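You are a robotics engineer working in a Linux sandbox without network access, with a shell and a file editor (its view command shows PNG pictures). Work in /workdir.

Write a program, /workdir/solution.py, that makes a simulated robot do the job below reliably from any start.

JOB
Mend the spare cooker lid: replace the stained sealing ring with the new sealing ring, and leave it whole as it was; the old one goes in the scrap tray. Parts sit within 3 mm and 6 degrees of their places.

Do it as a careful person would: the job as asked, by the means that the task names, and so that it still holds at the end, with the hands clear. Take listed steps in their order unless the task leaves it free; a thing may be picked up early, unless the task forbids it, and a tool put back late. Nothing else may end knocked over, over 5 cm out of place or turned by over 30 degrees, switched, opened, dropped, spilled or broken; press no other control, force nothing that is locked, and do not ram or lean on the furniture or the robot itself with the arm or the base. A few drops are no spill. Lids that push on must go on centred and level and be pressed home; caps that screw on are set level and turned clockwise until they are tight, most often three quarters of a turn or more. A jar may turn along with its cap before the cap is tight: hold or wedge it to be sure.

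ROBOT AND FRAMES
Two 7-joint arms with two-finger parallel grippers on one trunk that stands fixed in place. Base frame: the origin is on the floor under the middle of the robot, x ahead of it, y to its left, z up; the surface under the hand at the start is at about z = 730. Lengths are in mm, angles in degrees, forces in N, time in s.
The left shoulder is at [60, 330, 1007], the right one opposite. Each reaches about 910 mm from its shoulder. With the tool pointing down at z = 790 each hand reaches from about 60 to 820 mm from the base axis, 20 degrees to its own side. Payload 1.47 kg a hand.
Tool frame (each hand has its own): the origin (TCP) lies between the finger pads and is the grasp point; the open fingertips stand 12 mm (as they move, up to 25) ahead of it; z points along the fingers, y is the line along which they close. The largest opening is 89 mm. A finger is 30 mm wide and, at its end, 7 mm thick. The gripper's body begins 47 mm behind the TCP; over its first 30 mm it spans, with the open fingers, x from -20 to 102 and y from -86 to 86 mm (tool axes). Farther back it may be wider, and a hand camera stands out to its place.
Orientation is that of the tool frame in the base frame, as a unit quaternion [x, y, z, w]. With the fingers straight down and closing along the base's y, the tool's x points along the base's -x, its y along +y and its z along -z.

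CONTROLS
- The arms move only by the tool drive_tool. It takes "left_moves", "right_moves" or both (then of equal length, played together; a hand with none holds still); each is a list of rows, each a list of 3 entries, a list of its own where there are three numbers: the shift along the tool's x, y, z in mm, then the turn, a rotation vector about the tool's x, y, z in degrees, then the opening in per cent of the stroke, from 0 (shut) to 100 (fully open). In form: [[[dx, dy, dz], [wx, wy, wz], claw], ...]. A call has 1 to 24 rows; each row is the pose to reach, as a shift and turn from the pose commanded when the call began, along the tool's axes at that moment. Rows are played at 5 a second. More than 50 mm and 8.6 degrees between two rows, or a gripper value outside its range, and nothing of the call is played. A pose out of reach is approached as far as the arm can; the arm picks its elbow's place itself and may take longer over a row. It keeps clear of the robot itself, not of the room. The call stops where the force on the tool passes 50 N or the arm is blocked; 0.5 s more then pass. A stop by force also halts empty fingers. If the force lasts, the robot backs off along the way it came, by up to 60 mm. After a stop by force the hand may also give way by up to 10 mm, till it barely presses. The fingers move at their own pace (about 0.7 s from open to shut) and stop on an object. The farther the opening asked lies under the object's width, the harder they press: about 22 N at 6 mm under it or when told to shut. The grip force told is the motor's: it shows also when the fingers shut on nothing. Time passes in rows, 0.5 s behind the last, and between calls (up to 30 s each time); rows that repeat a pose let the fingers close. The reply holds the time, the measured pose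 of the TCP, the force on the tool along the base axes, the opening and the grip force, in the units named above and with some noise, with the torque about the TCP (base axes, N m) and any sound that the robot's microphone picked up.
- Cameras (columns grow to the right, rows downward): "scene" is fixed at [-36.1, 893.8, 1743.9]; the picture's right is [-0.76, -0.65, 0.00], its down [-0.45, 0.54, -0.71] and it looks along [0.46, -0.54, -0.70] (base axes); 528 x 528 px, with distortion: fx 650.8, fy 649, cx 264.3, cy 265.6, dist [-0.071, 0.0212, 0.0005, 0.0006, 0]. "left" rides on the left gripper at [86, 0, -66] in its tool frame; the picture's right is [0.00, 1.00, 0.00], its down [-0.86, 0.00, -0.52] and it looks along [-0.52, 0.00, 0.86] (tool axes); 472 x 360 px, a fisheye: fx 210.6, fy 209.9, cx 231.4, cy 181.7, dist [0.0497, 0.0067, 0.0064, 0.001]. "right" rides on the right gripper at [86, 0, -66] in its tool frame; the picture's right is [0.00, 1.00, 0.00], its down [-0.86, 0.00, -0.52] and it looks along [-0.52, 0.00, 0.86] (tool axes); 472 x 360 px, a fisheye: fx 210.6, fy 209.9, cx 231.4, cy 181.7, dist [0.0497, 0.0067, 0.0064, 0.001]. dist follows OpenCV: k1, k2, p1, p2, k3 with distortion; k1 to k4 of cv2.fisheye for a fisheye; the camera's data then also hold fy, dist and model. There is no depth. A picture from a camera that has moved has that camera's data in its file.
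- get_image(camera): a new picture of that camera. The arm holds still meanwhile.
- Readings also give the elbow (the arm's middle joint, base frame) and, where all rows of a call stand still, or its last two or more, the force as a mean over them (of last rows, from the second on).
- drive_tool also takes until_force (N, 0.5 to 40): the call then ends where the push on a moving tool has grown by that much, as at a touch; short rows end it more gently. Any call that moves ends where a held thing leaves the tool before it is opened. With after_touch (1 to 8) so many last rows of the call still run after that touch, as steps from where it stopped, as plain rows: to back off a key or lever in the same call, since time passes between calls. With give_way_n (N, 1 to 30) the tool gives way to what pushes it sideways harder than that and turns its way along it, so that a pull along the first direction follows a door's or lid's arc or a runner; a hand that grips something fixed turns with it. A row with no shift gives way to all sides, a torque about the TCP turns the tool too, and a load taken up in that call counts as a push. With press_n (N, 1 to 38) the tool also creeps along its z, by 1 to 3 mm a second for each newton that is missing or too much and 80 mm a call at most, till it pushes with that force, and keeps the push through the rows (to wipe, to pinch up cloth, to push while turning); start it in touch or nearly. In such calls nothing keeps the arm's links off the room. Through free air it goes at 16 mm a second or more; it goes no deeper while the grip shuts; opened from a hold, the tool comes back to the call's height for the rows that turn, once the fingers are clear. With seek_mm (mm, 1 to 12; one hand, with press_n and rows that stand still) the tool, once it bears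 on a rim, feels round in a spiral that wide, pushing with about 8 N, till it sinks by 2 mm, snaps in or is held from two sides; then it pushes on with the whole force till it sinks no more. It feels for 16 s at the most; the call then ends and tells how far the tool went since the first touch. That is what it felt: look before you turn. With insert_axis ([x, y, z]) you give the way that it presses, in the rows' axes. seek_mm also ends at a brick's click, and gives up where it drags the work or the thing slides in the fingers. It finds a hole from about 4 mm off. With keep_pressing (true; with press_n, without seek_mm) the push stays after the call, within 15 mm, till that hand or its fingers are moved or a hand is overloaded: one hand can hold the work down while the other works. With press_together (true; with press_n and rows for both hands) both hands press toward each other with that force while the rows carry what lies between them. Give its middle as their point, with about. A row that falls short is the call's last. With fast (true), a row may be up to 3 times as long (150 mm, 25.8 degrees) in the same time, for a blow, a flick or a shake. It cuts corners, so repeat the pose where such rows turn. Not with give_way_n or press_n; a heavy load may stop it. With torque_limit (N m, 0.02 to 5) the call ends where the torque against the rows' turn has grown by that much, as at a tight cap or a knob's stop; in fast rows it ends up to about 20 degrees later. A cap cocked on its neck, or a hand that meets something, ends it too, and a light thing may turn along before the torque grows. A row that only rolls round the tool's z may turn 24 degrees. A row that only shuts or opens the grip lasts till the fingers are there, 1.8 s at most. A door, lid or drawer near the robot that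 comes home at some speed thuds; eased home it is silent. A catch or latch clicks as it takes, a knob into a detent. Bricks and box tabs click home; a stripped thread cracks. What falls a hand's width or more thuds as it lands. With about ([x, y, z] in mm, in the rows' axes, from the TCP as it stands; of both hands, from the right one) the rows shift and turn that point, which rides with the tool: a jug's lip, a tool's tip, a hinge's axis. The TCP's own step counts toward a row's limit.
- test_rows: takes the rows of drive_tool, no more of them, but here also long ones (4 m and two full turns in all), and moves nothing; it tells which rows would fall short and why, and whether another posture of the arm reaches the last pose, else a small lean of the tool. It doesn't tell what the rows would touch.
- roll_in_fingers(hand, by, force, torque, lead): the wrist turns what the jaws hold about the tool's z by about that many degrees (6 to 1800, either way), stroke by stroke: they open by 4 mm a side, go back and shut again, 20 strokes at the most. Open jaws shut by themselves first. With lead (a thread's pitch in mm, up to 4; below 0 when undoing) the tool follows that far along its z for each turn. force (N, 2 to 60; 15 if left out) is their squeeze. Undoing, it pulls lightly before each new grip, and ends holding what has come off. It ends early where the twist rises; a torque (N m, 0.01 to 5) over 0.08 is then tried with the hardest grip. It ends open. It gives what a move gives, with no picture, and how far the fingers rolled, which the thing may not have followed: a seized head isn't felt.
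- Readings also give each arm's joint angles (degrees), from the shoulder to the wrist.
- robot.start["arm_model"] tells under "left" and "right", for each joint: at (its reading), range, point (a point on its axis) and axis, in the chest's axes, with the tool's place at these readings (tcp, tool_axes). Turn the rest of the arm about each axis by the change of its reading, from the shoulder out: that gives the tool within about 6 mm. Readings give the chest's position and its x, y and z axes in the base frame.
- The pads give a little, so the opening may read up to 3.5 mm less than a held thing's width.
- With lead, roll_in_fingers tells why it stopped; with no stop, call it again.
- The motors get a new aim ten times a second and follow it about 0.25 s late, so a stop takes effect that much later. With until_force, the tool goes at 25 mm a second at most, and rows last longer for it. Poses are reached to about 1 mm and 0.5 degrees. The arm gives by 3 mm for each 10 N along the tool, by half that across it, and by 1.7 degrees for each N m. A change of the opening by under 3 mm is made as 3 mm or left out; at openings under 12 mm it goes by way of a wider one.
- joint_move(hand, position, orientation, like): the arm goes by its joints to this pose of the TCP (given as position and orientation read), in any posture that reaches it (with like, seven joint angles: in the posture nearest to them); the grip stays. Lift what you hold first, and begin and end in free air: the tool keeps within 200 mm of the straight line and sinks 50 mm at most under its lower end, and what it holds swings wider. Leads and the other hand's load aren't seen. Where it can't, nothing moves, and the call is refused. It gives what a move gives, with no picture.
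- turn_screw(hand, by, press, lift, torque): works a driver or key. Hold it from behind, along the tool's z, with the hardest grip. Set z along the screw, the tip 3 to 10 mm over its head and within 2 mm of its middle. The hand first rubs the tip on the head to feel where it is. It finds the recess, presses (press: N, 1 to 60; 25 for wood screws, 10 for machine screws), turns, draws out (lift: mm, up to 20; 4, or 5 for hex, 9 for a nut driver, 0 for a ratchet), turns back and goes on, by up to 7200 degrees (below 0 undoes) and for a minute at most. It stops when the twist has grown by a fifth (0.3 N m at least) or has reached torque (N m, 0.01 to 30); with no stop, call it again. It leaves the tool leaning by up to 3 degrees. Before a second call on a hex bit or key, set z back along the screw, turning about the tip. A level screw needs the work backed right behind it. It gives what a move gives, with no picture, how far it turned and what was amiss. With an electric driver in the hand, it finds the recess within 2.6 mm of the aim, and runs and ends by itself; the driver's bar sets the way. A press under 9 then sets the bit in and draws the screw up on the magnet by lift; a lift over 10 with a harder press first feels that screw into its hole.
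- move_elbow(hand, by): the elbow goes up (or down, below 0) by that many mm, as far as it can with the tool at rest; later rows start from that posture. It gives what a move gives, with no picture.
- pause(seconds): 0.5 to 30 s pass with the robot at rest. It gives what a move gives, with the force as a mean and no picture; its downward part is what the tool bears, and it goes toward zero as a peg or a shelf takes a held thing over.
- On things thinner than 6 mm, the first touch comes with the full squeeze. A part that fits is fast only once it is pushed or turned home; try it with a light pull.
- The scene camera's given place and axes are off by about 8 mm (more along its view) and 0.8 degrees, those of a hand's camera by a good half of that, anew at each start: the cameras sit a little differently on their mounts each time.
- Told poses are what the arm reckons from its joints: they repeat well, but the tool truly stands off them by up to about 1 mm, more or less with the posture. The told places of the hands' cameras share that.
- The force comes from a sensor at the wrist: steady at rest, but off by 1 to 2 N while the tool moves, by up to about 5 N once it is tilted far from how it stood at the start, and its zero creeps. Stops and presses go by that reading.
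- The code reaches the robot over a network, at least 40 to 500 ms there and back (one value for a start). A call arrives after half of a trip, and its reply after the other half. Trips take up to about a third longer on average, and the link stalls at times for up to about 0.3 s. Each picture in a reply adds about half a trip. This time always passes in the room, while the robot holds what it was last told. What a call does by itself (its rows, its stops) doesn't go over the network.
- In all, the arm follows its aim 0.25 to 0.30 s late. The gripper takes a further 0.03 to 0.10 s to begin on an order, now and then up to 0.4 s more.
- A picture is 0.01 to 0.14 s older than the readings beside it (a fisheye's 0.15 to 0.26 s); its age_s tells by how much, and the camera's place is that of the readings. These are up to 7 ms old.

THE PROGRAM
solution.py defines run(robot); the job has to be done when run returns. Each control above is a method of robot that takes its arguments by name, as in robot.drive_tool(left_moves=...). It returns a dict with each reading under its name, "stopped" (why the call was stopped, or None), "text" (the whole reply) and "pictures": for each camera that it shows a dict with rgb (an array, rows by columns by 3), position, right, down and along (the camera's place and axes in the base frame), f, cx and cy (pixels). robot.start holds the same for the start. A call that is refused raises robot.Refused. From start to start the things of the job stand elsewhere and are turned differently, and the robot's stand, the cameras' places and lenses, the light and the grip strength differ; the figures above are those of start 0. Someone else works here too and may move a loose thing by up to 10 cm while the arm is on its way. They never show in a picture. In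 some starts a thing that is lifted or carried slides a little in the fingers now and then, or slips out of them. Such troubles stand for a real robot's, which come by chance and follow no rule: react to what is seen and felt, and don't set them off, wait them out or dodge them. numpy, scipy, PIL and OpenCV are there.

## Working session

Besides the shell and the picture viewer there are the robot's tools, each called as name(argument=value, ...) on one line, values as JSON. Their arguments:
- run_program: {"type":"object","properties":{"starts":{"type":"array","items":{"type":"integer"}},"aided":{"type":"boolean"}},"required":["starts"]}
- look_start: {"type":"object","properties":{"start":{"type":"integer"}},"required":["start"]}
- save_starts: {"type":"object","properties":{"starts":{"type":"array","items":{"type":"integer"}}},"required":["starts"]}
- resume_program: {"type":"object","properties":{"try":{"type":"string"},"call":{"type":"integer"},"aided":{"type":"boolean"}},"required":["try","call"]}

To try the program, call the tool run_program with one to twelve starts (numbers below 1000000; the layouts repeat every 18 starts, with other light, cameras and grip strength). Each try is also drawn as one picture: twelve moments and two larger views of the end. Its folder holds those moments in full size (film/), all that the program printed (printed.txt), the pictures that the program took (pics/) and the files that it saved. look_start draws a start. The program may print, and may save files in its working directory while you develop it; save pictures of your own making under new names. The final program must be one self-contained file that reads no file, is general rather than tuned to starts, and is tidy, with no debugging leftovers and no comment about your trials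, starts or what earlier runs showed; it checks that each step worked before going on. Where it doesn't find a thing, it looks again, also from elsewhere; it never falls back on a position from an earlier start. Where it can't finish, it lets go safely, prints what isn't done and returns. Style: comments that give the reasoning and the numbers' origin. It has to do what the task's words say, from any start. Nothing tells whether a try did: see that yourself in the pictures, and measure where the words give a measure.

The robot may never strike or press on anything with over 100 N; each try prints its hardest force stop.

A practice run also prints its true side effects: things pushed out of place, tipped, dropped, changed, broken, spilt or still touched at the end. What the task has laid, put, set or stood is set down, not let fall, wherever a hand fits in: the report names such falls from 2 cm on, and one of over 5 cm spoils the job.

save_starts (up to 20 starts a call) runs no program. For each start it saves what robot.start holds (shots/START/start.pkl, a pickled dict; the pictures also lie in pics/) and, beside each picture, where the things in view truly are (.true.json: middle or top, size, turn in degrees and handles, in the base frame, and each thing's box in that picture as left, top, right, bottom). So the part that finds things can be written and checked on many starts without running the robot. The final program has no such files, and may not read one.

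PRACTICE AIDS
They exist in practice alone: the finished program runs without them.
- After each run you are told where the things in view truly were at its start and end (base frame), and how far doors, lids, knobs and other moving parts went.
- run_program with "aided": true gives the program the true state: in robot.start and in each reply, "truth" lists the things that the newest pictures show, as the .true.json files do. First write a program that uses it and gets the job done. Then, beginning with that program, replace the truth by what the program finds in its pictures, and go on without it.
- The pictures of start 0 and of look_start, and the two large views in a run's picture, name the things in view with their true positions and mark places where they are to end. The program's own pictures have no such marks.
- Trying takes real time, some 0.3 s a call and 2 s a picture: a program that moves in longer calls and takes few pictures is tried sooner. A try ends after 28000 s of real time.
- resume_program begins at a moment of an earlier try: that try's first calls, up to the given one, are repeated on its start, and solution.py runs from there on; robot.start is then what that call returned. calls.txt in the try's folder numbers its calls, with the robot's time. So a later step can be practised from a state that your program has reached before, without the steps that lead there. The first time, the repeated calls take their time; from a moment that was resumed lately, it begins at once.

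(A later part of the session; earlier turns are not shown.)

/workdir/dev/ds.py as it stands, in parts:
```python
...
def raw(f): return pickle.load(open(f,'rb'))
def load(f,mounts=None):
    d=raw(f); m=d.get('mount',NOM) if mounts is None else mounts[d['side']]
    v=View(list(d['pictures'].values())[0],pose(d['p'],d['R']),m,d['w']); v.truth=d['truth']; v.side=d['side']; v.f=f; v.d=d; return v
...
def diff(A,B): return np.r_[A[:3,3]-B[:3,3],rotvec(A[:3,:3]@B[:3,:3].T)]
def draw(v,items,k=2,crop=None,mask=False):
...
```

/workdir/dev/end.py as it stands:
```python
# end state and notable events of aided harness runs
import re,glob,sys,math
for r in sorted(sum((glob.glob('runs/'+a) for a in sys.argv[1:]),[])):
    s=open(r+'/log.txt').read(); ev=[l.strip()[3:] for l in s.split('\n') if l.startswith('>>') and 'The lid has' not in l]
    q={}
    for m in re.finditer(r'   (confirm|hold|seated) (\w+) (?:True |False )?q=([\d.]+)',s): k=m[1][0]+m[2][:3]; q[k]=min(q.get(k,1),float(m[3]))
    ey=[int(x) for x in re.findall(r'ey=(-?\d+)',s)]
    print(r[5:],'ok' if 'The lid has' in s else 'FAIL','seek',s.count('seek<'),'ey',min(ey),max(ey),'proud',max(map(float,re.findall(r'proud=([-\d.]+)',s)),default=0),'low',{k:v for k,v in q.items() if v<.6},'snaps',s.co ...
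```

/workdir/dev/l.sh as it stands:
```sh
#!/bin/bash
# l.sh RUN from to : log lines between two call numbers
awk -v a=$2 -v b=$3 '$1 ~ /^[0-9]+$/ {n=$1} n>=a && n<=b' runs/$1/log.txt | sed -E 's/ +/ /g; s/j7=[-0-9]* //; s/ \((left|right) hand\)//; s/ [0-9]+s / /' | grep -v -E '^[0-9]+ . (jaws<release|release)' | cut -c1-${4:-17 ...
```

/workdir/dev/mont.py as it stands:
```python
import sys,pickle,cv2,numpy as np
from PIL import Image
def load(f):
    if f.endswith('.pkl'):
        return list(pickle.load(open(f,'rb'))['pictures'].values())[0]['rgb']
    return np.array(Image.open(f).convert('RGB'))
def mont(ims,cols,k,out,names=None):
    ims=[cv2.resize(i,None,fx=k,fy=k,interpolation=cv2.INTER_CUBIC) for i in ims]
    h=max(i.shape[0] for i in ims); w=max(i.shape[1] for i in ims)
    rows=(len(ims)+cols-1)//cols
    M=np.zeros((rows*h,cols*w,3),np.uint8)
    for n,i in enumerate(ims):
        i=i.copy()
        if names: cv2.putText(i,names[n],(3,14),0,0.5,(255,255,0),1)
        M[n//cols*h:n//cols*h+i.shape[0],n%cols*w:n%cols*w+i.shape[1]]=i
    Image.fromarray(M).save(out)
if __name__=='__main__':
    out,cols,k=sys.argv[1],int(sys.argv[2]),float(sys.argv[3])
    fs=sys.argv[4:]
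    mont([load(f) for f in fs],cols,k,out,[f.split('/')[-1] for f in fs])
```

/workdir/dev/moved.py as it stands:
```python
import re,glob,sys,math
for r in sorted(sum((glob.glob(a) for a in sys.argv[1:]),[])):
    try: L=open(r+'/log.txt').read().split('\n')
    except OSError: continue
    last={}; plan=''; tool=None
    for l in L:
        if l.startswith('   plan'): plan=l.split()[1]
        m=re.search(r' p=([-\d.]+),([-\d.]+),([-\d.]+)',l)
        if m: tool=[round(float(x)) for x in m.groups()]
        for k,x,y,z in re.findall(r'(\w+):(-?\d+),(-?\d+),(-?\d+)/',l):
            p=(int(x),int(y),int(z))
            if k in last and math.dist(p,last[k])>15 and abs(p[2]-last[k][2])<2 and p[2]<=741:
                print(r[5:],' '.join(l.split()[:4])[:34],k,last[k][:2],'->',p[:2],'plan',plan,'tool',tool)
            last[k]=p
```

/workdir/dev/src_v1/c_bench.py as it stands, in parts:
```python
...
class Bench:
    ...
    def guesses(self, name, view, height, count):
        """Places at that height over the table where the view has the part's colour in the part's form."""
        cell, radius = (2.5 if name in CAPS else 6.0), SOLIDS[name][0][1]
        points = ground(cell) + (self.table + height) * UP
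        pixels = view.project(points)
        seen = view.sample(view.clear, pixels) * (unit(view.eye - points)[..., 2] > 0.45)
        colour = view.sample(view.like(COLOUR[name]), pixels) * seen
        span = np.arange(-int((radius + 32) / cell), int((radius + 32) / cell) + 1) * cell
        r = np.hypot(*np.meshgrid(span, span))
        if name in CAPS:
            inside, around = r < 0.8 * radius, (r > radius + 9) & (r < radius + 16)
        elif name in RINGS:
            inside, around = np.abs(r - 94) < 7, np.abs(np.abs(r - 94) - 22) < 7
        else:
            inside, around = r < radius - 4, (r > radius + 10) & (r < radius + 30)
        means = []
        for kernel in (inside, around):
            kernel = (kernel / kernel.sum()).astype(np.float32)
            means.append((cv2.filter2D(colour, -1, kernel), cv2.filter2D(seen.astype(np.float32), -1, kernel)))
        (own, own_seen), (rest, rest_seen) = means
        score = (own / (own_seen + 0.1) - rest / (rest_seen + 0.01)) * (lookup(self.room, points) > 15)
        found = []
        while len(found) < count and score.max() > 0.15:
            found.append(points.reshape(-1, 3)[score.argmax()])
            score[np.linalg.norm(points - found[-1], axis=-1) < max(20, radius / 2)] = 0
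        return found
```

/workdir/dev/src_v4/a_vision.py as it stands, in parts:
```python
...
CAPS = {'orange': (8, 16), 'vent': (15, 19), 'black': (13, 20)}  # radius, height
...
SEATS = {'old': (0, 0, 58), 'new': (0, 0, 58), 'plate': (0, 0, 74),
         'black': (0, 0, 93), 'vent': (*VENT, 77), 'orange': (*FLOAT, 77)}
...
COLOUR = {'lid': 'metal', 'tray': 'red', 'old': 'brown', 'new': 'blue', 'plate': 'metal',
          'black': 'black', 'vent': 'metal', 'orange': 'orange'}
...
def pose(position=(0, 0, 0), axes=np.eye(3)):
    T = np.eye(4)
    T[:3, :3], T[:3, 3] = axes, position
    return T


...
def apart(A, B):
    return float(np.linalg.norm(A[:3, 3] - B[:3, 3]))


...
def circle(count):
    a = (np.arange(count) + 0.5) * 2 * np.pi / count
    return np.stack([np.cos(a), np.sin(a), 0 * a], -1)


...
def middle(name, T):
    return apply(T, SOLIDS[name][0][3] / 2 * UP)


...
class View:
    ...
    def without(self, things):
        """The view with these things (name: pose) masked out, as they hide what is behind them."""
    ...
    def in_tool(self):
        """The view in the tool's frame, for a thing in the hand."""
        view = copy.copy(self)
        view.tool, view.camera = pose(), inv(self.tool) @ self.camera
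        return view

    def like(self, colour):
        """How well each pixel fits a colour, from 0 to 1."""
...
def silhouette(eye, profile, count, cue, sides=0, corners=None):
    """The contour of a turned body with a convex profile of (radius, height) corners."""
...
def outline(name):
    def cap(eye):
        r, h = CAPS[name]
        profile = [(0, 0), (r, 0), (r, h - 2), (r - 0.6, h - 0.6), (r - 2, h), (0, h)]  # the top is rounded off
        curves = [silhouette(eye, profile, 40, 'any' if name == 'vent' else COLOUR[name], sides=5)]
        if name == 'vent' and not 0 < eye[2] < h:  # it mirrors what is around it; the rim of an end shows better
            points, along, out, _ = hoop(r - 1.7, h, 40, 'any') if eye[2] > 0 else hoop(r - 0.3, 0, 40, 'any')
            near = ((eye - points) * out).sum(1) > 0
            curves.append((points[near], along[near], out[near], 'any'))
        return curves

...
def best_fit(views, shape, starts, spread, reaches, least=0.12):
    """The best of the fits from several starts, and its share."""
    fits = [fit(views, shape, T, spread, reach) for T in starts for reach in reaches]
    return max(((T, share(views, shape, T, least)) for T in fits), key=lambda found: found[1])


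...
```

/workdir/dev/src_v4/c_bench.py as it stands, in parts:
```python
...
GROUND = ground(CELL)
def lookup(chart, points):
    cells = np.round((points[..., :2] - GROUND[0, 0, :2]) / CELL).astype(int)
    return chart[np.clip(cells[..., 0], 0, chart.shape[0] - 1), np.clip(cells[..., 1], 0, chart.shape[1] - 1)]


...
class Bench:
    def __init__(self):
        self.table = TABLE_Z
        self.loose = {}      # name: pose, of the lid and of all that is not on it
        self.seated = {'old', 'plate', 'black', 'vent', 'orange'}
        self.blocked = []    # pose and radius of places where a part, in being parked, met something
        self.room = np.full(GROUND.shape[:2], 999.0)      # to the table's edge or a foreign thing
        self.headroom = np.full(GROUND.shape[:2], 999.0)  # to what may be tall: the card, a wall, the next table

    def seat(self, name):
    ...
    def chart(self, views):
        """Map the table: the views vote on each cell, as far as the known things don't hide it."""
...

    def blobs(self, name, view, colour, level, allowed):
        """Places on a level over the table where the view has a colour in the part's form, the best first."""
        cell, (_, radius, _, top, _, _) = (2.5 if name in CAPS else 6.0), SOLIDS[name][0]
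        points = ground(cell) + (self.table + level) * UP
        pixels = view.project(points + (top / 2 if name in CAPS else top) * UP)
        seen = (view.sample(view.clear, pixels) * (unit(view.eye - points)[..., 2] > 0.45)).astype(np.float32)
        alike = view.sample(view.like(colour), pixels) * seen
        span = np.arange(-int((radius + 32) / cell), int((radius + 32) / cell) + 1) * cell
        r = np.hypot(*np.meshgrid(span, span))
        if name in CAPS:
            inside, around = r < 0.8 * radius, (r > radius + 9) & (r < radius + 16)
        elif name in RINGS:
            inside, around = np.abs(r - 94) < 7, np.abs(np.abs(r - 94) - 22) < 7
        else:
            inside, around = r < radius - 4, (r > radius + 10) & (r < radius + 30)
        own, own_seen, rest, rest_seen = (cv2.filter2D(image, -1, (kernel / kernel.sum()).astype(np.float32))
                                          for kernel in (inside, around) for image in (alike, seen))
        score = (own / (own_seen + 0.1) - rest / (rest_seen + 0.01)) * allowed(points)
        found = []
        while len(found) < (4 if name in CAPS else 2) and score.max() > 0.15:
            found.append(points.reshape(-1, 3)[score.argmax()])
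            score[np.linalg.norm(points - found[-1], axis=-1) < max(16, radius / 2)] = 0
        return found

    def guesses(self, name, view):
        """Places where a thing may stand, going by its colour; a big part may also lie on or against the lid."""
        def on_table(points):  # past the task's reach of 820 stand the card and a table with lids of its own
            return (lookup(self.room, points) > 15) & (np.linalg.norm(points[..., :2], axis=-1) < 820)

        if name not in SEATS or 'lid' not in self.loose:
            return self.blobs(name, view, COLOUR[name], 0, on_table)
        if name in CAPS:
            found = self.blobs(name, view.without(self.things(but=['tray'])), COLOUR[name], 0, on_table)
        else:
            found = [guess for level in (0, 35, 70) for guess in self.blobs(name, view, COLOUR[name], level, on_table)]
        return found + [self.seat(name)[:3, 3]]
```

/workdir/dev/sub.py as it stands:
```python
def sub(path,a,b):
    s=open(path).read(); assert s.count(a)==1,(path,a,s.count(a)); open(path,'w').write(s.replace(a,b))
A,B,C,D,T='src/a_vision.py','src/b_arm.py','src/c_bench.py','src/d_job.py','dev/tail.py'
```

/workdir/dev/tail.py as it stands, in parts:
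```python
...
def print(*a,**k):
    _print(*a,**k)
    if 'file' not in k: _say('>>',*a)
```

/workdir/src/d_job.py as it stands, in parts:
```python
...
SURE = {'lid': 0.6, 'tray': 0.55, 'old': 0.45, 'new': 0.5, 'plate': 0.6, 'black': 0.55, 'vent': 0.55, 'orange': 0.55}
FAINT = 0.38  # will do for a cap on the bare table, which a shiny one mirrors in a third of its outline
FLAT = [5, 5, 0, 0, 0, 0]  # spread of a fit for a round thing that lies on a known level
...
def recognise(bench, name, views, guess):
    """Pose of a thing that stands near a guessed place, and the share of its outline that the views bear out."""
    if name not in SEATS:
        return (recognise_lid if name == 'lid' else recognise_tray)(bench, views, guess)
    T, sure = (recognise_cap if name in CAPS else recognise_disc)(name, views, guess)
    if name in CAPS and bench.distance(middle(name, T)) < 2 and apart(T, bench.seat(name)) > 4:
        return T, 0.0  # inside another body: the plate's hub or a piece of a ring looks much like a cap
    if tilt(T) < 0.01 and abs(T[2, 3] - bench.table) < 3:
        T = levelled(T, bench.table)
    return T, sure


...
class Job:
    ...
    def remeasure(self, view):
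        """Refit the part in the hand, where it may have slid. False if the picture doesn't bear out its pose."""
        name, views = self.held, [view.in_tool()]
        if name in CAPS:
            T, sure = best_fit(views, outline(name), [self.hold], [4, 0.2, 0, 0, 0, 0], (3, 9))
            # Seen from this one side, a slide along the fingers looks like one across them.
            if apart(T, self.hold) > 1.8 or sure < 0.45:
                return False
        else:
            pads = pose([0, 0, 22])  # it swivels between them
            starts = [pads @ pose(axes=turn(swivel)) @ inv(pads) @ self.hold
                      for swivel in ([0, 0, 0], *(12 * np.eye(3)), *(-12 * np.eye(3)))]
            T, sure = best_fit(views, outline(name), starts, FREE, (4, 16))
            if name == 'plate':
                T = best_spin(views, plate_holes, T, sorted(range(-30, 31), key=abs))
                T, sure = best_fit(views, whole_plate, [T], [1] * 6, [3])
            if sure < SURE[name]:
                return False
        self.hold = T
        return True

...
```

run_program(starts=[20,21,22,23,24,25,26,27,28,29,30,31], aided=true)

```text
start 20: the program ran to its end; ended at 486 s after 238 calls; force stops 0; side effects: none; picture: runs/026_start20/film.png
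truly, at the start (base frame, mm): new sealing ring middle [631.0, 294.0, 738.0], turned 117.0 degrees; liner plate middle [650.0, -60.0, 814.0], turned -90.0 degrees; liner retaining cap middle [650.0, -60.0, 833.0], turned -90.0 degrees; vent shield middle [650.0, -4.0, 817.0], turned -90.0 degrees; float valve cap middle [690.0, -100.0, 815.0], turned -90.0 degrees; stained sealing ring middle [650.0, -60.0, 796.0], turned -90.0 degrees; scrap top [587.0, -329.0, 734.0], turned -89.0 degrees; spare cooker lid middle [650.0, -60.0, 787.0], turned -90.0 degrees; scrap tray middle [587.0, -329.0, 740.0], turned -89.0 degrees
truly, at the end (base frame, mm): new sealing ring middle [649.0, -59.0, 796.0], turned 117.0 degrees; liner plate middle [649.0, -58.0, 814.0], turned -89.0 degrees; liner retaining cap middle [649.0, -58.0, 833.0], turned -79.0 degrees; vent shield middle [648.0, -2.0, 817.0], turned -85.0 degrees; float valve cap middle [690.0, -98.0, 815.0], turned -86.0 degrees; stained sealing ring middle [588.0, -331.0, 742.0], turned 3.0 degrees; scrap top [587.0, -329.0, 734.0], turned -89.0 degrees
liner plate: it is not in the hand; trying again
The lid has its new ring and is whole again; the stained ring is in the scrap tray.

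start 21: the program ran to its end; ended at 407 s after 214 calls; force stops 0; side effects: none; picture: runs/026_start21/film.png
truly, at the start (base frame, mm): new sealing ring middle [582.0, 326.0, 738.0], turned 45.0 degrees; liner plate middle [600.0, 40.0, 814.0], turned -90.0 degrees; liner retaining cap middle [600.0, 40.0, 833.0], turned -90.0 degrees; vent shield middle [600.0, 96.0, 817.0], turned -90.0 degrees; float valve cap middle [640.0, 0.0, 815.0], turned -90.0 degrees; stained sealing ring middle [600.0, 40.0, 796.0], turned -90.0 degrees; scrap top [660.0, -247.0, 734.0], turned -88.0 degrees; spare cooker lid middle [600.0, 40.0, 787.0], turned -90.0 degrees
truly, at the end (base frame, mm): new sealing ring middle [599.0, 41.0, 796.0], turned 45.0 degrees; liner plate middle [600.0, 41.0, 814.0], turned -90.0 degrees; liner retaining cap middle [600.0, 41.0, 833.0], turned -90.0 degrees; vent shield middle [600.0, 97.0, 817.0], turned -95.0 degrees; float valve cap middle [640.0, 1.0, 815.0], turned -96.0 degrees; stained sealing ring middle [663.0, -248.0, 742.0], turned -77.0 degrees; scrap top [660.0, -247.0, 734.0], turned -88.0 degrees
The lid has its new ring and is whole again; the stained ring is in the scrap tray.

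start 22: the program ran to its end; ended at 452 s after 214 calls; force stops 0; side effects: none; picture: runs/026_start22/film.png
truly, at the start (base frame, mm): new sealing ring middle [483.0, 330.0, 738.0], turned -121.0 degrees; liner plate middle [550.0, -10.0, 814.0], turned -90.0 degrees; liner retaining cap middle [550.0, -10.0, 833.0], turned -90.0 degrees; vent shield middle [550.0, 46.0, 817.0], turned -90.0 degrees; float valve cap middle [590.0, -50.0, 815.0], turned -90.0 degrees; stained sealing ring middle [550.0, -10.0, 796.0], turned -90.0 degrees; scrap top [524.0, -322.0, 734.0], turned -111.0 degrees; spare cooker lid middle [550.0, -10.0, 787.0], turned -90.0 degrees; scrap tray middle [524.0, -322.0, 740.0], turned -111.0 degrees
truly, at the end (base frame, mm): new sealing ring middle [550.0, -11.0, 796.0], turned -120.0 degrees; liner plate middle [551.0, -11.0, 814.0], turned -89.0 degrees; liner retaining cap middle [550.0, -11.0, 833.0], turned -90.0 degrees; vent shield middle [550.0, 45.0, 817.0], turned -90.0 degrees; float valve cap middle [590.0, -50.0, 815.0], turned -87.0 degrees; stained sealing ring middle [526.0, -321.0, 742.0], turned -112.0 degrees; scrap top [524.0, -322.0, 734.0], turned -111.0 degrees
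The lid has its new ring and is whole again; the stained ring is in the scrap tray.

start 23: the program ran to its end; ended at 415 s after 213 calls; force stops 0; side effects: none; picture: runs/026_start23/film.png
truly, at the start (base frame, mm): new sealing ring middle [567.0, 293.0, 738.0], turned 20.0 degrees; liner plate middle [550.0, -10.0, 814.0], turned -90.0 degrees; liner retaining cap middle [550.0, -10.0, 833.0], turned -90.0 degrees; vent shield middle [550.0, 46.0, 817.0], turned -90.0 degrees; float valve cap middle [590.0, -50.0, 815.0], turned -90.0 degrees; stained sealing ring middle [550.0, -10.0, 796.0], turned -90.0 degrees; scrap top [633.0, -319.0, 734.0], turned -92.0 degrees; spare cooker lid middle [550.0, -10.0, 787.0], turned -90.0 degrees
truly, at the end (base frame, mm): new sealing ring middle [548.0, -11.0, 796.0], turned 23.0 degrees; liner plate middle [549.0, -11.0, 814.0], turned -91.0 degrees; liner retaining cap middle [549.0, -10.0, 833.0], turned -96.0 degrees; vent shield middle [549.0, 46.0, 817.0], turned -99.0 degrees; float valve cap middle [589.0, -50.0, 815.0], turned -89.0 degrees; stained sealing ring middle [634.0, -317.0, 742.0], turned -92.0 degrees; scrap top [633.0, -319.0, 734.0], turned -92.0 degrees
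The lid has its new ring and is whole again; the stained ring is in the scrap tray.

start 24: the program ran to its end; ended at 401 s after 214 calls; force stops 0; side effects: none; picture: runs/026_start24/film.png
truly, at the start (base frame, mm): new sealing ring middle [569.0, 266.0, 738.0], turned -51.0 degrees; liner plate middle [600.0, -60.0, 814.0], turned -90.0 degrees; liner retaining cap middle [600.0, -60.0, 833.0], turned -90.0 degrees; vent shield middle [600.0, -4.0, 817.0], turned -90.0 degrees; float valve cap middle [640.0, -100.0, 815.0], turned -90.0 degrees; stained sealing ring middle [600.0, -60.0, 796.0], turned -90.0 degrees; scrap top [648.0, -337.0, 734.0], turned -83.0 degrees; spare cooker lid middle [600.0, -60.0, 787.0], turned -90.0 degrees
truly, at the end (base frame, mm): new sealing ring middle [599.0, -60.0, 796.0], turned -52.0 degrees; liner plate middle [600.0, -60.0, 814.0], turned -90.0 degrees; liner retaining cap middle [599.0, -60.0, 833.0], turned -90.0 degrees; vent shield middle [599.0, -4.0, 817.0], turned -83.0 degrees; float valve cap middle [639.0, -100.0, 815.0], turned -88.0 degrees; stained sealing ring middle [647.0, -341.0, 742.0], turned -84.0 degrees; scrap top [648.0, -337.0, 734.0], turned -83.0 degrees
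The lid has its new ring and is whole again; the stained ring is in the scrap tray.

start 25: the program ran to its end; ended at 460 s after 221 calls; force stops 0; side effects: none; picture: runs/026_start25/film.png
truly, at the start (base frame, mm): new sealing ring middle [655.0, 289.0, 738.0], turned -82.0 degrees; liner plate middle [650.0, -10.0, 814.0], turned -90.0 degrees; liner retaining cap middle [650.0, -10.0, 833.0], turned -90.0 degrees; vent shield middle [650.0, 46.0, 817.0], turned -90.0 degrees; float valve cap middle [690.0, -50.0, 815.0], turned -90.0 degrees; stained sealing ring middle [650.0, -10.0, 796.0], turned -90.0 degrees; scrap top [610.0, -275.0, 734.0], turned -86.0 degrees; scrap tray middle [610.0, -275.0, 740.0], turned -86.0 degrees; spare cooker lid middle [650.0, -10.0, 787.0], turned -90.0 degrees
truly, at the end (base frame, mm): new sealing ring middle [649.0, -10.0, 796.0], turned -82.0 degrees; liner plate middle [649.0, -10.0, 814.0], turned -89.0 degrees; liner retaining cap middle [649.0, -10.0, 833.0], turned -89.0 degrees; vent shield middle [648.0, 46.0, 817.0], turned -89.0 degrees; float valve cap middle [689.0, -49.0, 815.0], turned -88.0 degrees; stained sealing ring middle [611.0, -273.0, 742.0], turned -87.0 degrees; scrap top [610.0, -275.0, 734.0], turned -86.0 degrees
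The lid has its new ring and is whole again; the stained ring is in the scrap tray.

start 26: the program ran to its end; ended at 459 s after 215 calls; force stops 0; side effects: none; picture: runs/026_start26/film.png
truly, at the start (base frame, mm): new sealing ring middle [555.0, 283.0, 738.0], turned -5.0 degrees; liner plate middle [600.0, -60.0, 814.0], turned -90.0 degrees; liner retaining cap middle [600.0, -60.0, 833.0], turned -90.0 degrees; vent shield middle [600.0, -4.0, 817.0], turned -90.0 degrees; float valve cap middle [640.0, -100.0, 815.0], turned -90.0 degrees; stained sealing ring middle [600.0, -60.0, 796.0], turned -90.0 degrees; scrap top [582.0, -371.0, 734.0], turned -67.0 degrees; spare cooker lid middle [600.0, -60.0, 787.0], turned -90.0 degrees; scrap tray middle [582.0, -371.0, 740.0], turned -67.0 degrees
truly, at the end (base frame, mm): new sealing ring middle [598.0, -60.0, 796.0], turned -6.0 degrees; liner plate middle [599.0, -61.0, 814.0], turned -90.0 degrees; liner retaining cap middle [599.0, -60.0, 833.0], turned -90.0 degrees; vent shield middle [599.0, -4.0, 817.0], turned -93.0 degrees; float valve cap middle [639.0, -100.0, 815.0], turned -88.0 degrees; stained sealing ring middle [583.0, -372.0, 742.0], turned -66.0 degrees; scrap top [582.0, -371.0, 734.0], turned -67.0 degrees
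The lid has its new ring and is whole again; the stained ring is in the scrap tray.

start 27: the program ran to its end; ended at 476 s after 209 calls; force stops 0; side effects: none; picture: runs/026_start27/film.png
truly, at the start (base frame, mm): new sealing ring middle [452.0, 265.0, 738.0], turned -103.0 degrees; liner plate middle [550.0, -10.0, 814.0], turned -90.0 degrees; liner retaining cap middle [550.0, -10.0, 833.0], turned -90.0 degrees; vent shield middle [550.0, 46.0, 817.0], turned -90.0 degrees; float valve cap middle [590.0, -50.0, 815.0], turned -90.0 degrees; stained sealing ring middle [550.0, -10.0, 796.0], turned -90.0 degrees; scrap top [488.0, -319.0, 734.0], turned -84.0 degrees; spare cooker lid middle [550.0, -10.0, 787.0], turned -90.0 degrees; scrap tray middle [488.0, -319.0, 740.0], turned -84.0 degrees
truly, at the end (base frame, mm): new sealing ring middle [549.0, -11.0, 796.0], turned -102.0 degrees; liner plate middle [549.0, -10.0, 814.0], turned -90.0 degrees; liner retaining cap middle [549.0, -10.0, 833.0], turned -90.0 degrees; vent shield middle [548.0, 46.0, 817.0], turned -94.0 degrees; float valve cap middle [589.0, -50.0, 815.0], turned -89.0 degrees; stained sealing ring middle [489.0, -318.0, 742.0], turned -84.0 degrees; scrap top [488.0, -319.0, 734.0], turned -84.0 degrees
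The lid has its new ring and is whole again; the stained ring is in the scrap tray.

start 28: the program ran to its end; ended at 511 s after 233 calls; force stops 0; side effects: none; picture: runs/026_start28/film.png
truly, at the start (base frame, mm): new sealing ring middle [477.0, 329.0, 738.0], turned -66.0 degrees; liner plate middle [600.0, 40.0, 814.0], turned -90.0 degrees; liner retaining cap middle [600.0, 40.0, 833.0], turned -90.0 degrees; vent shield middle [600.0, 96.0, 817.0], turned -90.0 degrees; float valve cap middle [640.0, 0.0, 815.0], turned -90.0 degrees; stained sealing ring middle [600.0, 40.0, 796.0], turned -90.0 degrees; scrap top [550.0, -255.0, 734.0], turned -89.0 degrees; scrap tray middle [550.0, -255.0, 740.0], turned -89.0 degrees; spare cooker lid middle [600.0, 40.0, 787.0], turned -90.0 degrees
truly, at the end (base frame, mm): new sealing ring middle [598.0, 40.0, 796.0], turned -65.0 degrees; liner plate middle [599.0, 41.0, 814.0], turned -90.0 degrees; liner retaining cap middle [599.0, 41.0, 833.0], turned -89.0 degrees; vent shield middle [598.0, 97.0, 817.0], turned -90.0 degrees; float valve cap middle [639.0, 1.0, 815.0], turned -87.0 degrees; stained sealing ring middle [550.0, -254.0, 742.0], turned -89.0 degrees; scrap top [550.0, -255.0, 734.0], turned -89.0 degrees
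liner plate: it is not in the hand; trying again
liner plate: it is not in the hand; trying again
The lid has its new ring and is whole again; the stained ring is in the scrap tray.

start 29: the program ran to its end; ended at 474 s after 230 calls; force stops 0; side effects: none; picture: runs/026_start29/film.png
truly, at the start (base frame, mm): new sealing ring middle [623.0, 304.0, 738.0], turned 56.0 degrees; liner plate middle [650.0, -10.0, 814.0], turned -90.0 degrees; liner retaining cap middle [650.0, -10.0, 833.0], turned -90.0 degrees; vent shield middle [650.0, 46.0, 817.0], turned -90.0 degrees; float valve cap middle [690.0, -50.0, 815.0], turned -90.0 degrees; stained sealing ring middle [650.0, -10.0, 796.0], turned -90.0 degrees; scrap top [584.0, -309.0, 734.0], turned -61.0 degrees; scrap tray middle [584.0, -309.0, 740.0], turned -61.0 degrees; spare cooker lid middle [650.0, -10.0, 787.0], turned -90.0 degrees
truly, at the end (base frame, mm): new sealing ring middle [650.0, -9.0, 796.0], turned 56.0 degrees; liner plate middle [650.0, -9.0, 814.0], turned -90.0 degrees; liner retaining cap middle [649.0, -9.0, 833.0], turned -90.0 degrees; vent shield middle [649.0, 47.0, 817.0], turned -90.0 degrees; float valve cap middle [689.0, -49.0, 815.0], turned -91.0 degrees; stained sealing ring middle [583.0, -308.0, 742.0], turned -62.0 degrees; scrap top [584.0, -309.0, 734.0], turned -61.0 degrees
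retaining cap: the retaining cap is not where it was; trying again
solution.py:481: RuntimeWarning: invalid value encountered in scalar divide
  darker.append(1 - np.median(bore) / np.median(face))
The lid has its new ring and is whole again; the stained ring is in the scrap tray.

start 30: the program ran to its end; ended at 459 s after 223 calls; force stops 0; side effects: none; picture: runs/026_start30/film.png
truly, at the start (base frame, mm): new sealing ring middle [586.0, 318.0, 738.0], turned 67.0 degrees; liner plate middle [600.0, 40.0, 814.0], turned -90.0 degrees; liner retaining cap middle [600.0, 40.0, 833.0], turned -90.0 degrees; vent shield middle [600.0, 96.0, 817.0], turned -90.0 degrees; float valve cap middle [640.0, 0.0, 815.0], turned -90.0 degrees; stained sealing ring middle [600.0, 40.0, 796.0], turned -90.0 degrees; scrap top [515.0, -245.0, 734.0], turned -91.0 degrees; spare cooker lid middle [600.0, 40.0, 787.0], turned -90.0 degrees; scrap tray middle [515.0, -245.0, 740.0], turned -91.0 degrees
truly, at the end (base frame, mm): new sealing ring middle [599.0, 40.0, 796.0], turned 67.0 degrees; liner plate middle [599.0, 40.0, 814.0], turned -90.0 degrees; liner retaining cap middle [599.0, 40.0, 833.0], turned -90.0 degrees; vent shield middle [599.0, 96.0, 817.0], turned -98.0 degrees; float valve cap middle [639.0, 0.0, 815.0], turned -91.0 degrees; stained sealing ring middle [516.0, -243.0, 742.0], turned -91.0 degrees; scrap top [515.0, -245.0, 734.0], turned -91.0 degrees
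vent shield: the vent shield is not where it was; trying again
The lid has its new ring and is whole again; the stained ring is in the scrap tray.

start 31: the program ran to its end; ended at 480 s after 225 calls; force stops 0; side effects: none; picture: runs/026_start31/film.png
truly, at the start (base frame, mm): new sealing ring middle [524.0, 314.0, 738.0], turned -59.0 degrees; liner plate middle [600.0, -10.0, 814.0], turned -90.0 degrees; liner retaining cap middle [600.0, -10.0, 833.0], turned -90.0 degrees; vent shield middle [600.0, 46.0, 817.0], turned -90.0 degrees; float valve cap middle [640.0, -50.0, 815.0], turned -90.0 degrees; stained sealing ring middle [600.0, -10.0, 796.0], turned -90.0 degrees; scrap top [587.0, -283.0, 734.0], turned -82.0 degrees; scrap tray middle [587.0, -283.0, 740.0], turned -82.0 degrees; spare cooker lid middle [600.0, -10.0, 787.0], turned -90.0 degrees
truly, at the end (base frame, mm): new sealing ring middle [599.0, -11.0, 796.0], turned -59.0 degrees; liner plate middle [599.0, -10.0, 814.0], turned -90.0 degrees; liner retaining cap middle [599.0, -10.0, 833.0], turned -86.0 degrees; vent shield middle [599.0, 46.0, 817.0], turned -89.0 degrees; float valve cap middle [639.0, -50.0, 815.0], turned -87.0 degrees; stained sealing ring middle [589.0, -285.0, 742.0], turned 10.0 degrees; scrap top [587.0, -283.0, 734.0], turned -82.0 degrees
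retaining cap: the retaining cap is not where it was; trying again
The lid has its new ring and is whole again; the stained ring is in the scrap tray.
```

```bash
cd /workdir; python3 dev/end.py '026_*'; for s in 20 28; do grep -B5 -A1 'not in the hand' runs/026_start$s/log.txt | sed -E 's/ +/ /g; s/j7=[-0-9]* ey=[-0-9]* sp=[0-9]* //' | cut -c1-170; done; python3 dev/moved.py 'runs/026*'; grep -h -A12 '! confirm' runs/026_start{29,30,31}/log.txt | grep -E '! confirm|recognise.* 3|hollow'
```

```text
026_start20 ok seek 1 ey -370 363 proud 0.2 low {'hbla': 0.53, 'hven': 0.54} snaps 3 
026_start21 ok seek 0 ey -381 343 proud 0.1 low {'cven': 0.59} snaps 3 
026_start22 ok seek 0 ey -337 332 proud 0.1 low {'hbla': 0.54} snaps 3 
026_start23 ok seek 0 ey -332 333 proud 0.0 low {} snaps 3 
026_start24 ok seek 0 ey -337 353 proud -0.0 low {'hora': 0.59} snaps 3 
026_start25 ok seek 1 ey -336 363 proud 0.15 low {} snaps 3 
026_start26 ok seek 0 ey -369 356 proud 0.1 low {'cven': 0.57, 'hold': 0.59, 'cold': 0.59} snaps 3 
026_start27 ok seek 0 ey -369 331 proud 0.3 low {} snaps 3 
026_start28 ok seek 0 ey -380 372 proud 0.0 low {'hold': 0.58, 'hbla': 0.5} snaps 3 thud
026_start29 ok seek 0 ey -339 364 proud 0.1 low {'hora': 0.53} snaps 3 
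026_start30 ok seek 0 ey -380 359 proud -0.1 low {} snaps 3 
026_start31 ok seek 0 ey -357 331 proud 0.3 low {'hbla': 0.58, 'hven': 0.5, 'hora': 0.5} snaps 3 
144 292s r take<fit_on p=409.6,-93.8,783.0 f=0.0,0.1,0.6 w=48.8 t=0 
145 295s r feel<take p=410.1,-94.0,760.7 f=0.3,0.1,0.5 w=48.8 t=0 
146 296s r jaws<take p=410.1,-94.0,760.8 f=-0.2,-0.3,0.6 w=32.8 t=0 
147 298s r take<fit_on p=410.1,-94.2,773.2 f=0.0,0.1,0.5 w=0.0 t=0 row 4 (right hand): the held thing left the tool plate:411,-94,739/-88/0
148 300s r jaws<check_held p=410.0,-94.3,773.3 f=0.1,0.1,0.2 w=42.8 t=0 plate:410,-92,740/-88/0
>> liner plate: it is not in the hand; trying again
149 303s r hop<travel p=413.1,-92.1,963.8 f=-0.1,0.1,0.4 w=88.8 t=0 
84 187s l feel<take p=599.9,41.4,836.6 f=0.3,0.0,0.3 w=48.3 t=0 
85 188s l jaws<take p=599.9,41.2,836.9 f=-0.3,-0.2,0.2 w=33.4 t=0 plate:600,41,814/-90/0
86 191s l take<take_off p=600.3,41.8,875.3 f=0.1,-0.3,-1.2 w=33.4 t=0 plate:600,41,852/-90/0
87 196s l hop<travel p=365.4,-14.2,823.4 f=0.2,-0.6,0.3 w=0.0 t=0 row 19 (left hand): the held thing left the tool heard: thud plate:365,-14,739/-91/0
88 198s l jaws<check_held p=365.1,-14.0,823.3 f=0.3,-0.3,0.0 w=43.3 t=0 
>> liner plate: it is not in the hand; trying again
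89 201s l hop<travel p=368.1,-17.4,965.7 f=0.2,0.0,0.1 w=88.9 t=0 
--
140 312s l take<fit_on p=365.1,-14.1,783.8 f=0.6,-0.2,-0.1 w=47.9 t=0 
141 315s l feel<take p=365.5,-13.6,762.5 f=0.4,-0.3,0.4 w=47.9 t=0 
142 316s l jaws<take p=365.5,-13.7,762.6 f=0.0,0.4,1.2 w=33.4 t=0 plate:365,-14,740/-91/0
143 318s l take<fit_on p=365.8,-13.9,774.4 f=0.2,0.0,0.1 w=0.0 t=0 row 4 (left hand): the held thing left the tool plate:365,-14,740/-92/0
144 320s l jaws<check_held p=365.8,-13.9,774.6 f=-0.2,-0.1,0.0 w=42.9 t=0 plate:367,-13,740/-92/0
>> liner plate: it is not in the hand; trying again
145 323s l hop<travel p=368.2,-17.1,965.5 f=0.2,0.2,0.3 w=88.9 t=0 
026_start29 156 326s l hop<travel black (727, 182) -> (765, 220) plan black tool [707, 186, 792]
026_start29 157 pic take<fit_on<put_on black:7 black (765, 220) -> (780, 236) plan black tool [707, 186, 792]
026_start29 158 328s l hop<travel black (780, 236) -> (797, 253) plan black tool [708, 187, 799]
026_start30 172 358s l hop<travel vent (716, 209) -> (685, 252) plan vent tool [703, 211, 792]
026_start31 151 324s l hop<travel black (395, 170) -> (334, 92) plan black tool [394, 171, 792]
   ! confirm ('black',) the retaining cap is not where it was q=0.00
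   ! confirm ('vent',) the vent shield is not where it was q=0.09
   ! confirm ('black',) the retaining cap is not where it was q=0.00
```

```bash
cd /workdir && cat > dev/t29.py <<'E'
exec(open('dev/ds.py').read())
R=[]
for f in sorted(glob.glob('runs/02[56]_*/*.pkl')):
    if 'fit_on' not in f: continue
    d=raw(f); k=d['held']
    if k not in CAPS: continue
    v=load(f); u=v.in_tool(); T,q=best_fit([u],outline(k),[d['hold']],[4,.2,0,0,0,0],(3,9)); T2,q2=best_fit([u],outline(k),[d['hold']],[4,.7,1.5,2,2,0],(3,9))
    off=[best_fit([u],outline(k),[pose(s)@d['hold']],[4,.2,0,0,0,0],(3,9)) for s in ([6,0,0],[-6,0,0],[0,0,6],[0,0,-6],[4,0,-4],[-4,0,4])]
    bad=max([o[1] for o,s in zip(off,([6,0,0],[-6,0,0],[0,0,6],[0,0,-6],[4,0,-4],[-4,0,4])) if apart(o[0],pose(s)@d['hold'])<1.8],default=0)
    R.append((q,q2,bad,f,k,u,T,diff(T2,T)))
R.sort(key=lambda r:r[0])
for r in R[:8]: print(f'{r[0]:.2f} {r[1]:.2f} bad {r[2]:.2f}',r[3][5:22],r[4],r[7])
print(np.percentile([r[2] for r in R],[50,90,100]),len(R))
cv2.imwrite('/tmp/a.png',cv2.cvtColor(np.hstack([draw(r[5],[(outline(r[4]),r[6])],k=4,crop=(middle(r[4],r[6]),50),mask=True) for r in R[:4]]),cv2.COLOR_RGB2BGR))
E
python3 dev/t29.py
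```

```text
0.50 0.63 bad 0.60 026_start31/191_f vent [-0.49 -0.15  0.1   0.59 -1.45  0.  ]
0.50 0.76 bad 0.89 025_start8/231_fi orange [-0.48 -0.09  0.79 -0.09 -0.13  0.  ]
0.50 1.00 bad 0.96 026_start28/180_f black [-1.24 -0.01  1.73  0.    0.35  0.  ]
0.50 0.84 bad 0.93 026_start31/210_f orange [-0.76 -0.06  1.2  -0.1  -0.31  0.  ]
0.51 0.56 bad 0.74 025_start14/280_t vent [-0.06 -0.21 -0.33 -0.74 -0.73  0.  ]
0.52 1.00 bad 0.59 025_start5/238_fi black [-1.35 -0.12  1.75  0.01  0.15 -0.  ]
0.53 0.76 bad 0.93 026_start29/216_f orange [-0.46 -0.07  0.88 -0.14 -0.41 -0.  ]
0.53 1.00 bad 0.71 026_start20/184_f black [-1.3  -0.01  1.76  0.04  0.51 -0.  ]
[0.62 0.94 1.  ] 110
```

View /tmp/a.png

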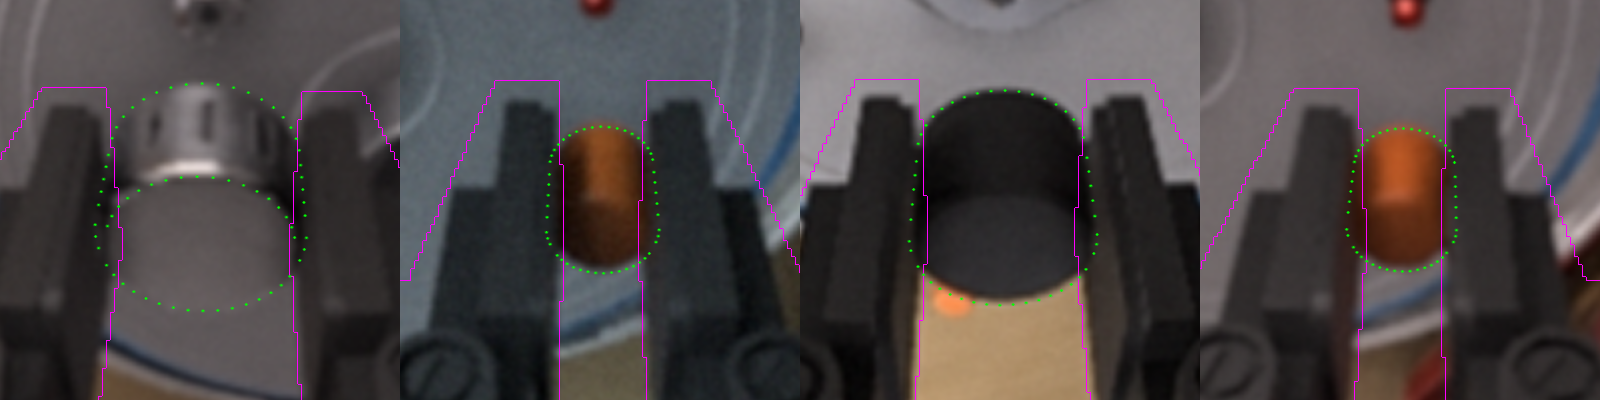

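```bash
cd /workdir && cat > dev/t30.py <<'E'
exec(open('dev/ds.py').read())
k=sys.argv[1]; H=[]; Tb=[]
for f in sorted(glob.glob('runs/026_*/*.pkl')):
    if not ('fit_on' in f or 'set_down' in f): continue
    d=raw(f)
    if d['held']==k: H.append((load(f).in_tool(),d['hold']))
    elif not d['held'] and k in d['things'] and k not in d['seated'] and np.linalg.norm(d['things'][k][:3,3]-d['p'])<75: Tb.append((load(f),d['things'][k]))
r0,h=CAPS[k]
def shape(dr,top,bot):
    r=r0-dr
    prof=[(0,0),(r-bot,0),(r,bot),(r,h-top),(r-.3*top,h-.3*top),(r-top,h),(0,h)] if bot else [(0,0),(r,0),(r,h-top),(r-.3*top,h-.3*top),(r-top,h),(0,h)]
    def f(eye):
        c=[silhouette(eye,prof,40,'any' if k=='vent' else COLOUR[k],sides=5)]
        return c+outline(k)(eye)[1:]
    return f
res=[]
for dr in (0,.15,.3):
  for top in (2,2.6,3.2):
    for bot in (0,.5):
        s=shape(dr,top,bot)
        a=np.array([best_fit([v],s,[T],[4,.2,0,0,0,0],(3,))[1] for v,T in H]); b=np.array([best_fit([v],s,[T],FLAT,(4,))[1] for v,T in Tb])
        res.append((a.mean()+b.mean(),dr,top,bot,a.mean(),a.min(),b.mean(),b.min()))
print(k,len(H),len(Tb),'now',np.array(res[0][1:])); 
for r in sorted(res,reverse=True)[:4]: print('   ',np.array(r[1:]))
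E
for k in orange black vent; do OMP_NUM_THREADS=1 python3 dev/t30.py $k > /tmp/o$k.txt 2>&1 & done; wait; cat /tmp/o{orange,black,vent}.txt
```

```text
orange 24 24 now [0.   2.   0.   0.81 0.5  0.96 0.86]
    [0.15 2.   0.5  0.9  0.6  0.97 0.86]
    [0.3  2.   0.   0.89 0.64 0.97 0.89]
    [0.15 2.   0.   0.88 0.72 0.98 0.9 ]
    [0.   2.6  0.5  0.89 0.61 0.96 0.86]
black 24 26 now [0.   2.   0.   0.83 0.5  0.78 0.  ]
    [0.3  2.   0.   0.97 0.73 0.86 0.  ]
    [0.15 2.6  0.   0.97 0.73 0.84 0.  ]
    [0.15 2.   0.5  0.97 0.76 0.83 0.  ]
    [0.3  2.   0.5  0.96 0.7  0.84 0.  ]
vent 24 25 now [0.   2.   0.   0.79 0.47 0.71 0.06]
    [0.15 2.   0.   0.8  0.56 0.72 0.04]
    [0.3  2.   0.   0.78 0.62 0.72 0.04]
    [0.   2.   0.5  0.8  0.55 0.7  0.04]
    [0.   2.   0.   0.79 0.47 0.71 0.06]
```

```bash
cd /workdir && python3 - <<'E'
exec(open('dev/sub.py').read())
sub(A,'''        profile = [(0, 0), (r, 0), (r, h - 2), (r - 0.6, h - 0.6), (r - 2, h), (0, h)]  # the top is rounded off
''','''        # The wall shows 0.2 inside the width that the fingers feel, and the top is rounded off.
        profile = [(0, 0), (r - 0.2, 0), (r - 0.2, h - 2), (r - 0.8, h - 0.6), (r - 2.2, h), (0, h)]
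''')
sub(A,"darker.append(1 - np.median(bore) / np.median(face))","darker.append(1 - (np.median(bore) + 1) / (np.median(face) + 1))")
sub(D,"or sure < 0.45:","or sure < FAINT:")
sub(D,"FAINT = 0.38  # will do for a cap on the bare table, which a shiny one mirrors in a third of its outline","FAINT = 0.38  # will do for a cap that is expected, or stands on the table: mirrorings can hide half its outline")
sub(C,'''        self.room = np.full(GROUND.shape[:2], 999.0)      # to the table's edge or a foreign thing
        self.headroom = np.full(GROUND.shape[:2], 999.0)  # to what may be tall: the card, a wall, the next table
''','''        # Each cell's distance to the table's edge or a foreign thing. Till that is mapped, the bound is the task's
        # reach of 820: past it stand the card and a table with lids of its own.
        self.room = 835 - np.linalg.norm(GROUND, axis=-1)
        self.headroom = np.full(GROUND.shape[:2], 999.0)  # and to what may be tall: the card, a wall, the next table
''')
sub(C,'''        def on_table(points):  # past the task's reach of 820 stand the card and a table with lids of its own
            return (lookup(self.room, points) > 15) & (np.linalg.norm(points[..., :2], axis=-1) < 820)

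        if name not in SEATS or 'lid' not in self.loose:
            return self.blobs(name, view, COLOUR[name], 0, on_table)
        if name in CAPS:
            found = self.blobs(name, view.without(self.things(but=['tray'])), COLOUR[name], 0, on_table)
        else:
            found = [guess for level in (0, 35, 70) for guess in self.blobs(name, view, COLOUR[name], level, on_table)]
''','''        if name not in SEATS:
            return self.blobs(name, view, 0)
        if name in CAPS:
            found = self.blobs(name, view.without(self.things(but=['tray'])), 0)
        else:
            found = [guess for level in (0, 35, 70) for guess in self.blobs(name, view, level)]
''')
sub(C,'''    def blobs(self, name, view, colour, level, allowed):
        """Places on a level over the table where the view has a colour in the part's form, the best first."""''','''    def blobs(self, name, view, level):
        """Places on a level over the table where the view has the thing's colour in its form, the best first."""''')
sub(C,"view.like(colour), pixels) * seen","view.like(COLOUR[name]), pixels) * seen")
sub(C,"* allowed(points)","* (lookup(self.room, points) > 15)")
E
dev/l.sh 026_start29 158 176 120 | grep -v -E '^[0-9]+ pic' | cut -c1-100; python3 - <<'E'
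import pickle,glob,numpy as np,cv2
ims=[]
for s in (20,21,22,25,29,30):
    room,head,things=pickle.load(open(f'/workdir/runs/026_start{s}/chart.bin','rb'))
    im=np.dstack([np.clip(room*2,0,255),np.clip(room*2,0,255),(head>0)*120]).astype(np.uint8)
    for k,T in things.items():
        if k in('lid','new','tray'): cv2.circle(im,(int((T[1,3]+720)/5),int((T[0,3]-120)/5)),20,(0,0,255),1)
    cv2.circle(im,(144,-24),164,(0,255,0),1)
    ims.append(im[::-1,::-1])
cv2.imwrite('/tmp/a.png',cv2.resize(np.vstack([np.hstack(ims[:3]),np.hstack(ims[3:])]),None,fx=1.3,fy=1.3))
E
```

```text
158 l hop<travel p=708.1,186.7,799.0 f=-0.2,-0.3,-0.5 w=40.1 t=22 ey=309 sp=22 black:797,253,740/-90
159 l hop<travel p=660.4,105.3,963.7 f=-0.5,-0.2,-0.5 w=88.3 t=0 ey=270 sp=15 
 recognise black 1 q=0.47 err=-344.0,-528.4,2.9 dyaw=14.4 tilt=90.0/0
 recognise black 1 q=0.43 err=-318.0,-577.3,-0.1 dyaw=-0.0 tilt=0.0/0
 recognise black 1 q=0.40 err=-209.9,-455.7,2.9 dyaw=29.4 tilt=90.0/0
 recognise black 1 q=0.94 err=-0.5,-0.7,-0.1 dyaw=0.0 tilt=0.0/0
161 l hop<travel p=701.2,197.5,804.2 f=-0.3,-0.4,-0.1 w=88.3 t=0 ey=319 sp=40 
163 l hop<travel p=682.1,189.9,804.0 f=-0.1,-0.2,-0.2 w=88.3 t=0 ey=288 sp=10 
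165 l hop<travel p=655.2,94.8,853.6 f=-0.2,-0.1,0.0 w=88.3 t=0 ey=234 sp=14 
 recognise black 3 q=0.47 err=-0.6,-1.7,-0.1 dyaw=0.0 tilt=0.0/0
 hollow nan
 plan black left twist=-14>10 lean=16 open=40 to=648,-10,823
167 l hop<travel p=783.5,256.3,792.8 f=-0.2,-0.4,-0.6 w=39.6 t=16 ey=325 sp=15 
 confirm black q=0.80 err=-0.5,-2.2,-0.1 dyaw=0.0 tilt=0.0/0
169 l take<fit_on p=785.3,255.1,783.9 f=-0.7,-0.6,-0.2 w=39.6 t=16 ey=324 sp=15 
170 l feel<take p=791.7,252.4,762.1 f=-0.2,-0.3,-0.3 w=39.6 t=16 ey=322 sp=15 
171 l jaws<take p=791.7,252.5,762.3 f=-0.3,-0.6,-0.3 w=25.7 t=16 ey=322 sp=14 
172 l take<fit_on p=791.7,252.4,774.5 f=-0.3,-0.4,-0.4 w=25.7 t=16 ey=322 sp=14 black:797,253,752/-9
 hold black True q=1.00 -3.7,-0.0,32.6 err=-0.4,-2.5,0.2 dyaw=0.0 tilt=0.0/0
174 l hop<travel p=628.2,-2.8,883.7 f=-0.3,-0.4,-0.4 w=25.7 t=16 ey=243 sp=17 black:634,-4,861/-90/0
 hold black True q=0.78 -3.7,-0.0,32.6 err=-0.9,-0.7,0.3 dyaw=-0.1 tilt=0.1/0
 confirm lid q=0.93 err=-1.8,-1.1,0.1 dyaw=0.0 tilt=0.0/0
176 l fit_on<put_on p=642.6,-7.4,872.0 f=-0.5,-0.5,-0.4 w=25.7 t=16 ey=237 sp=17 black:649,-8,850/-9
```

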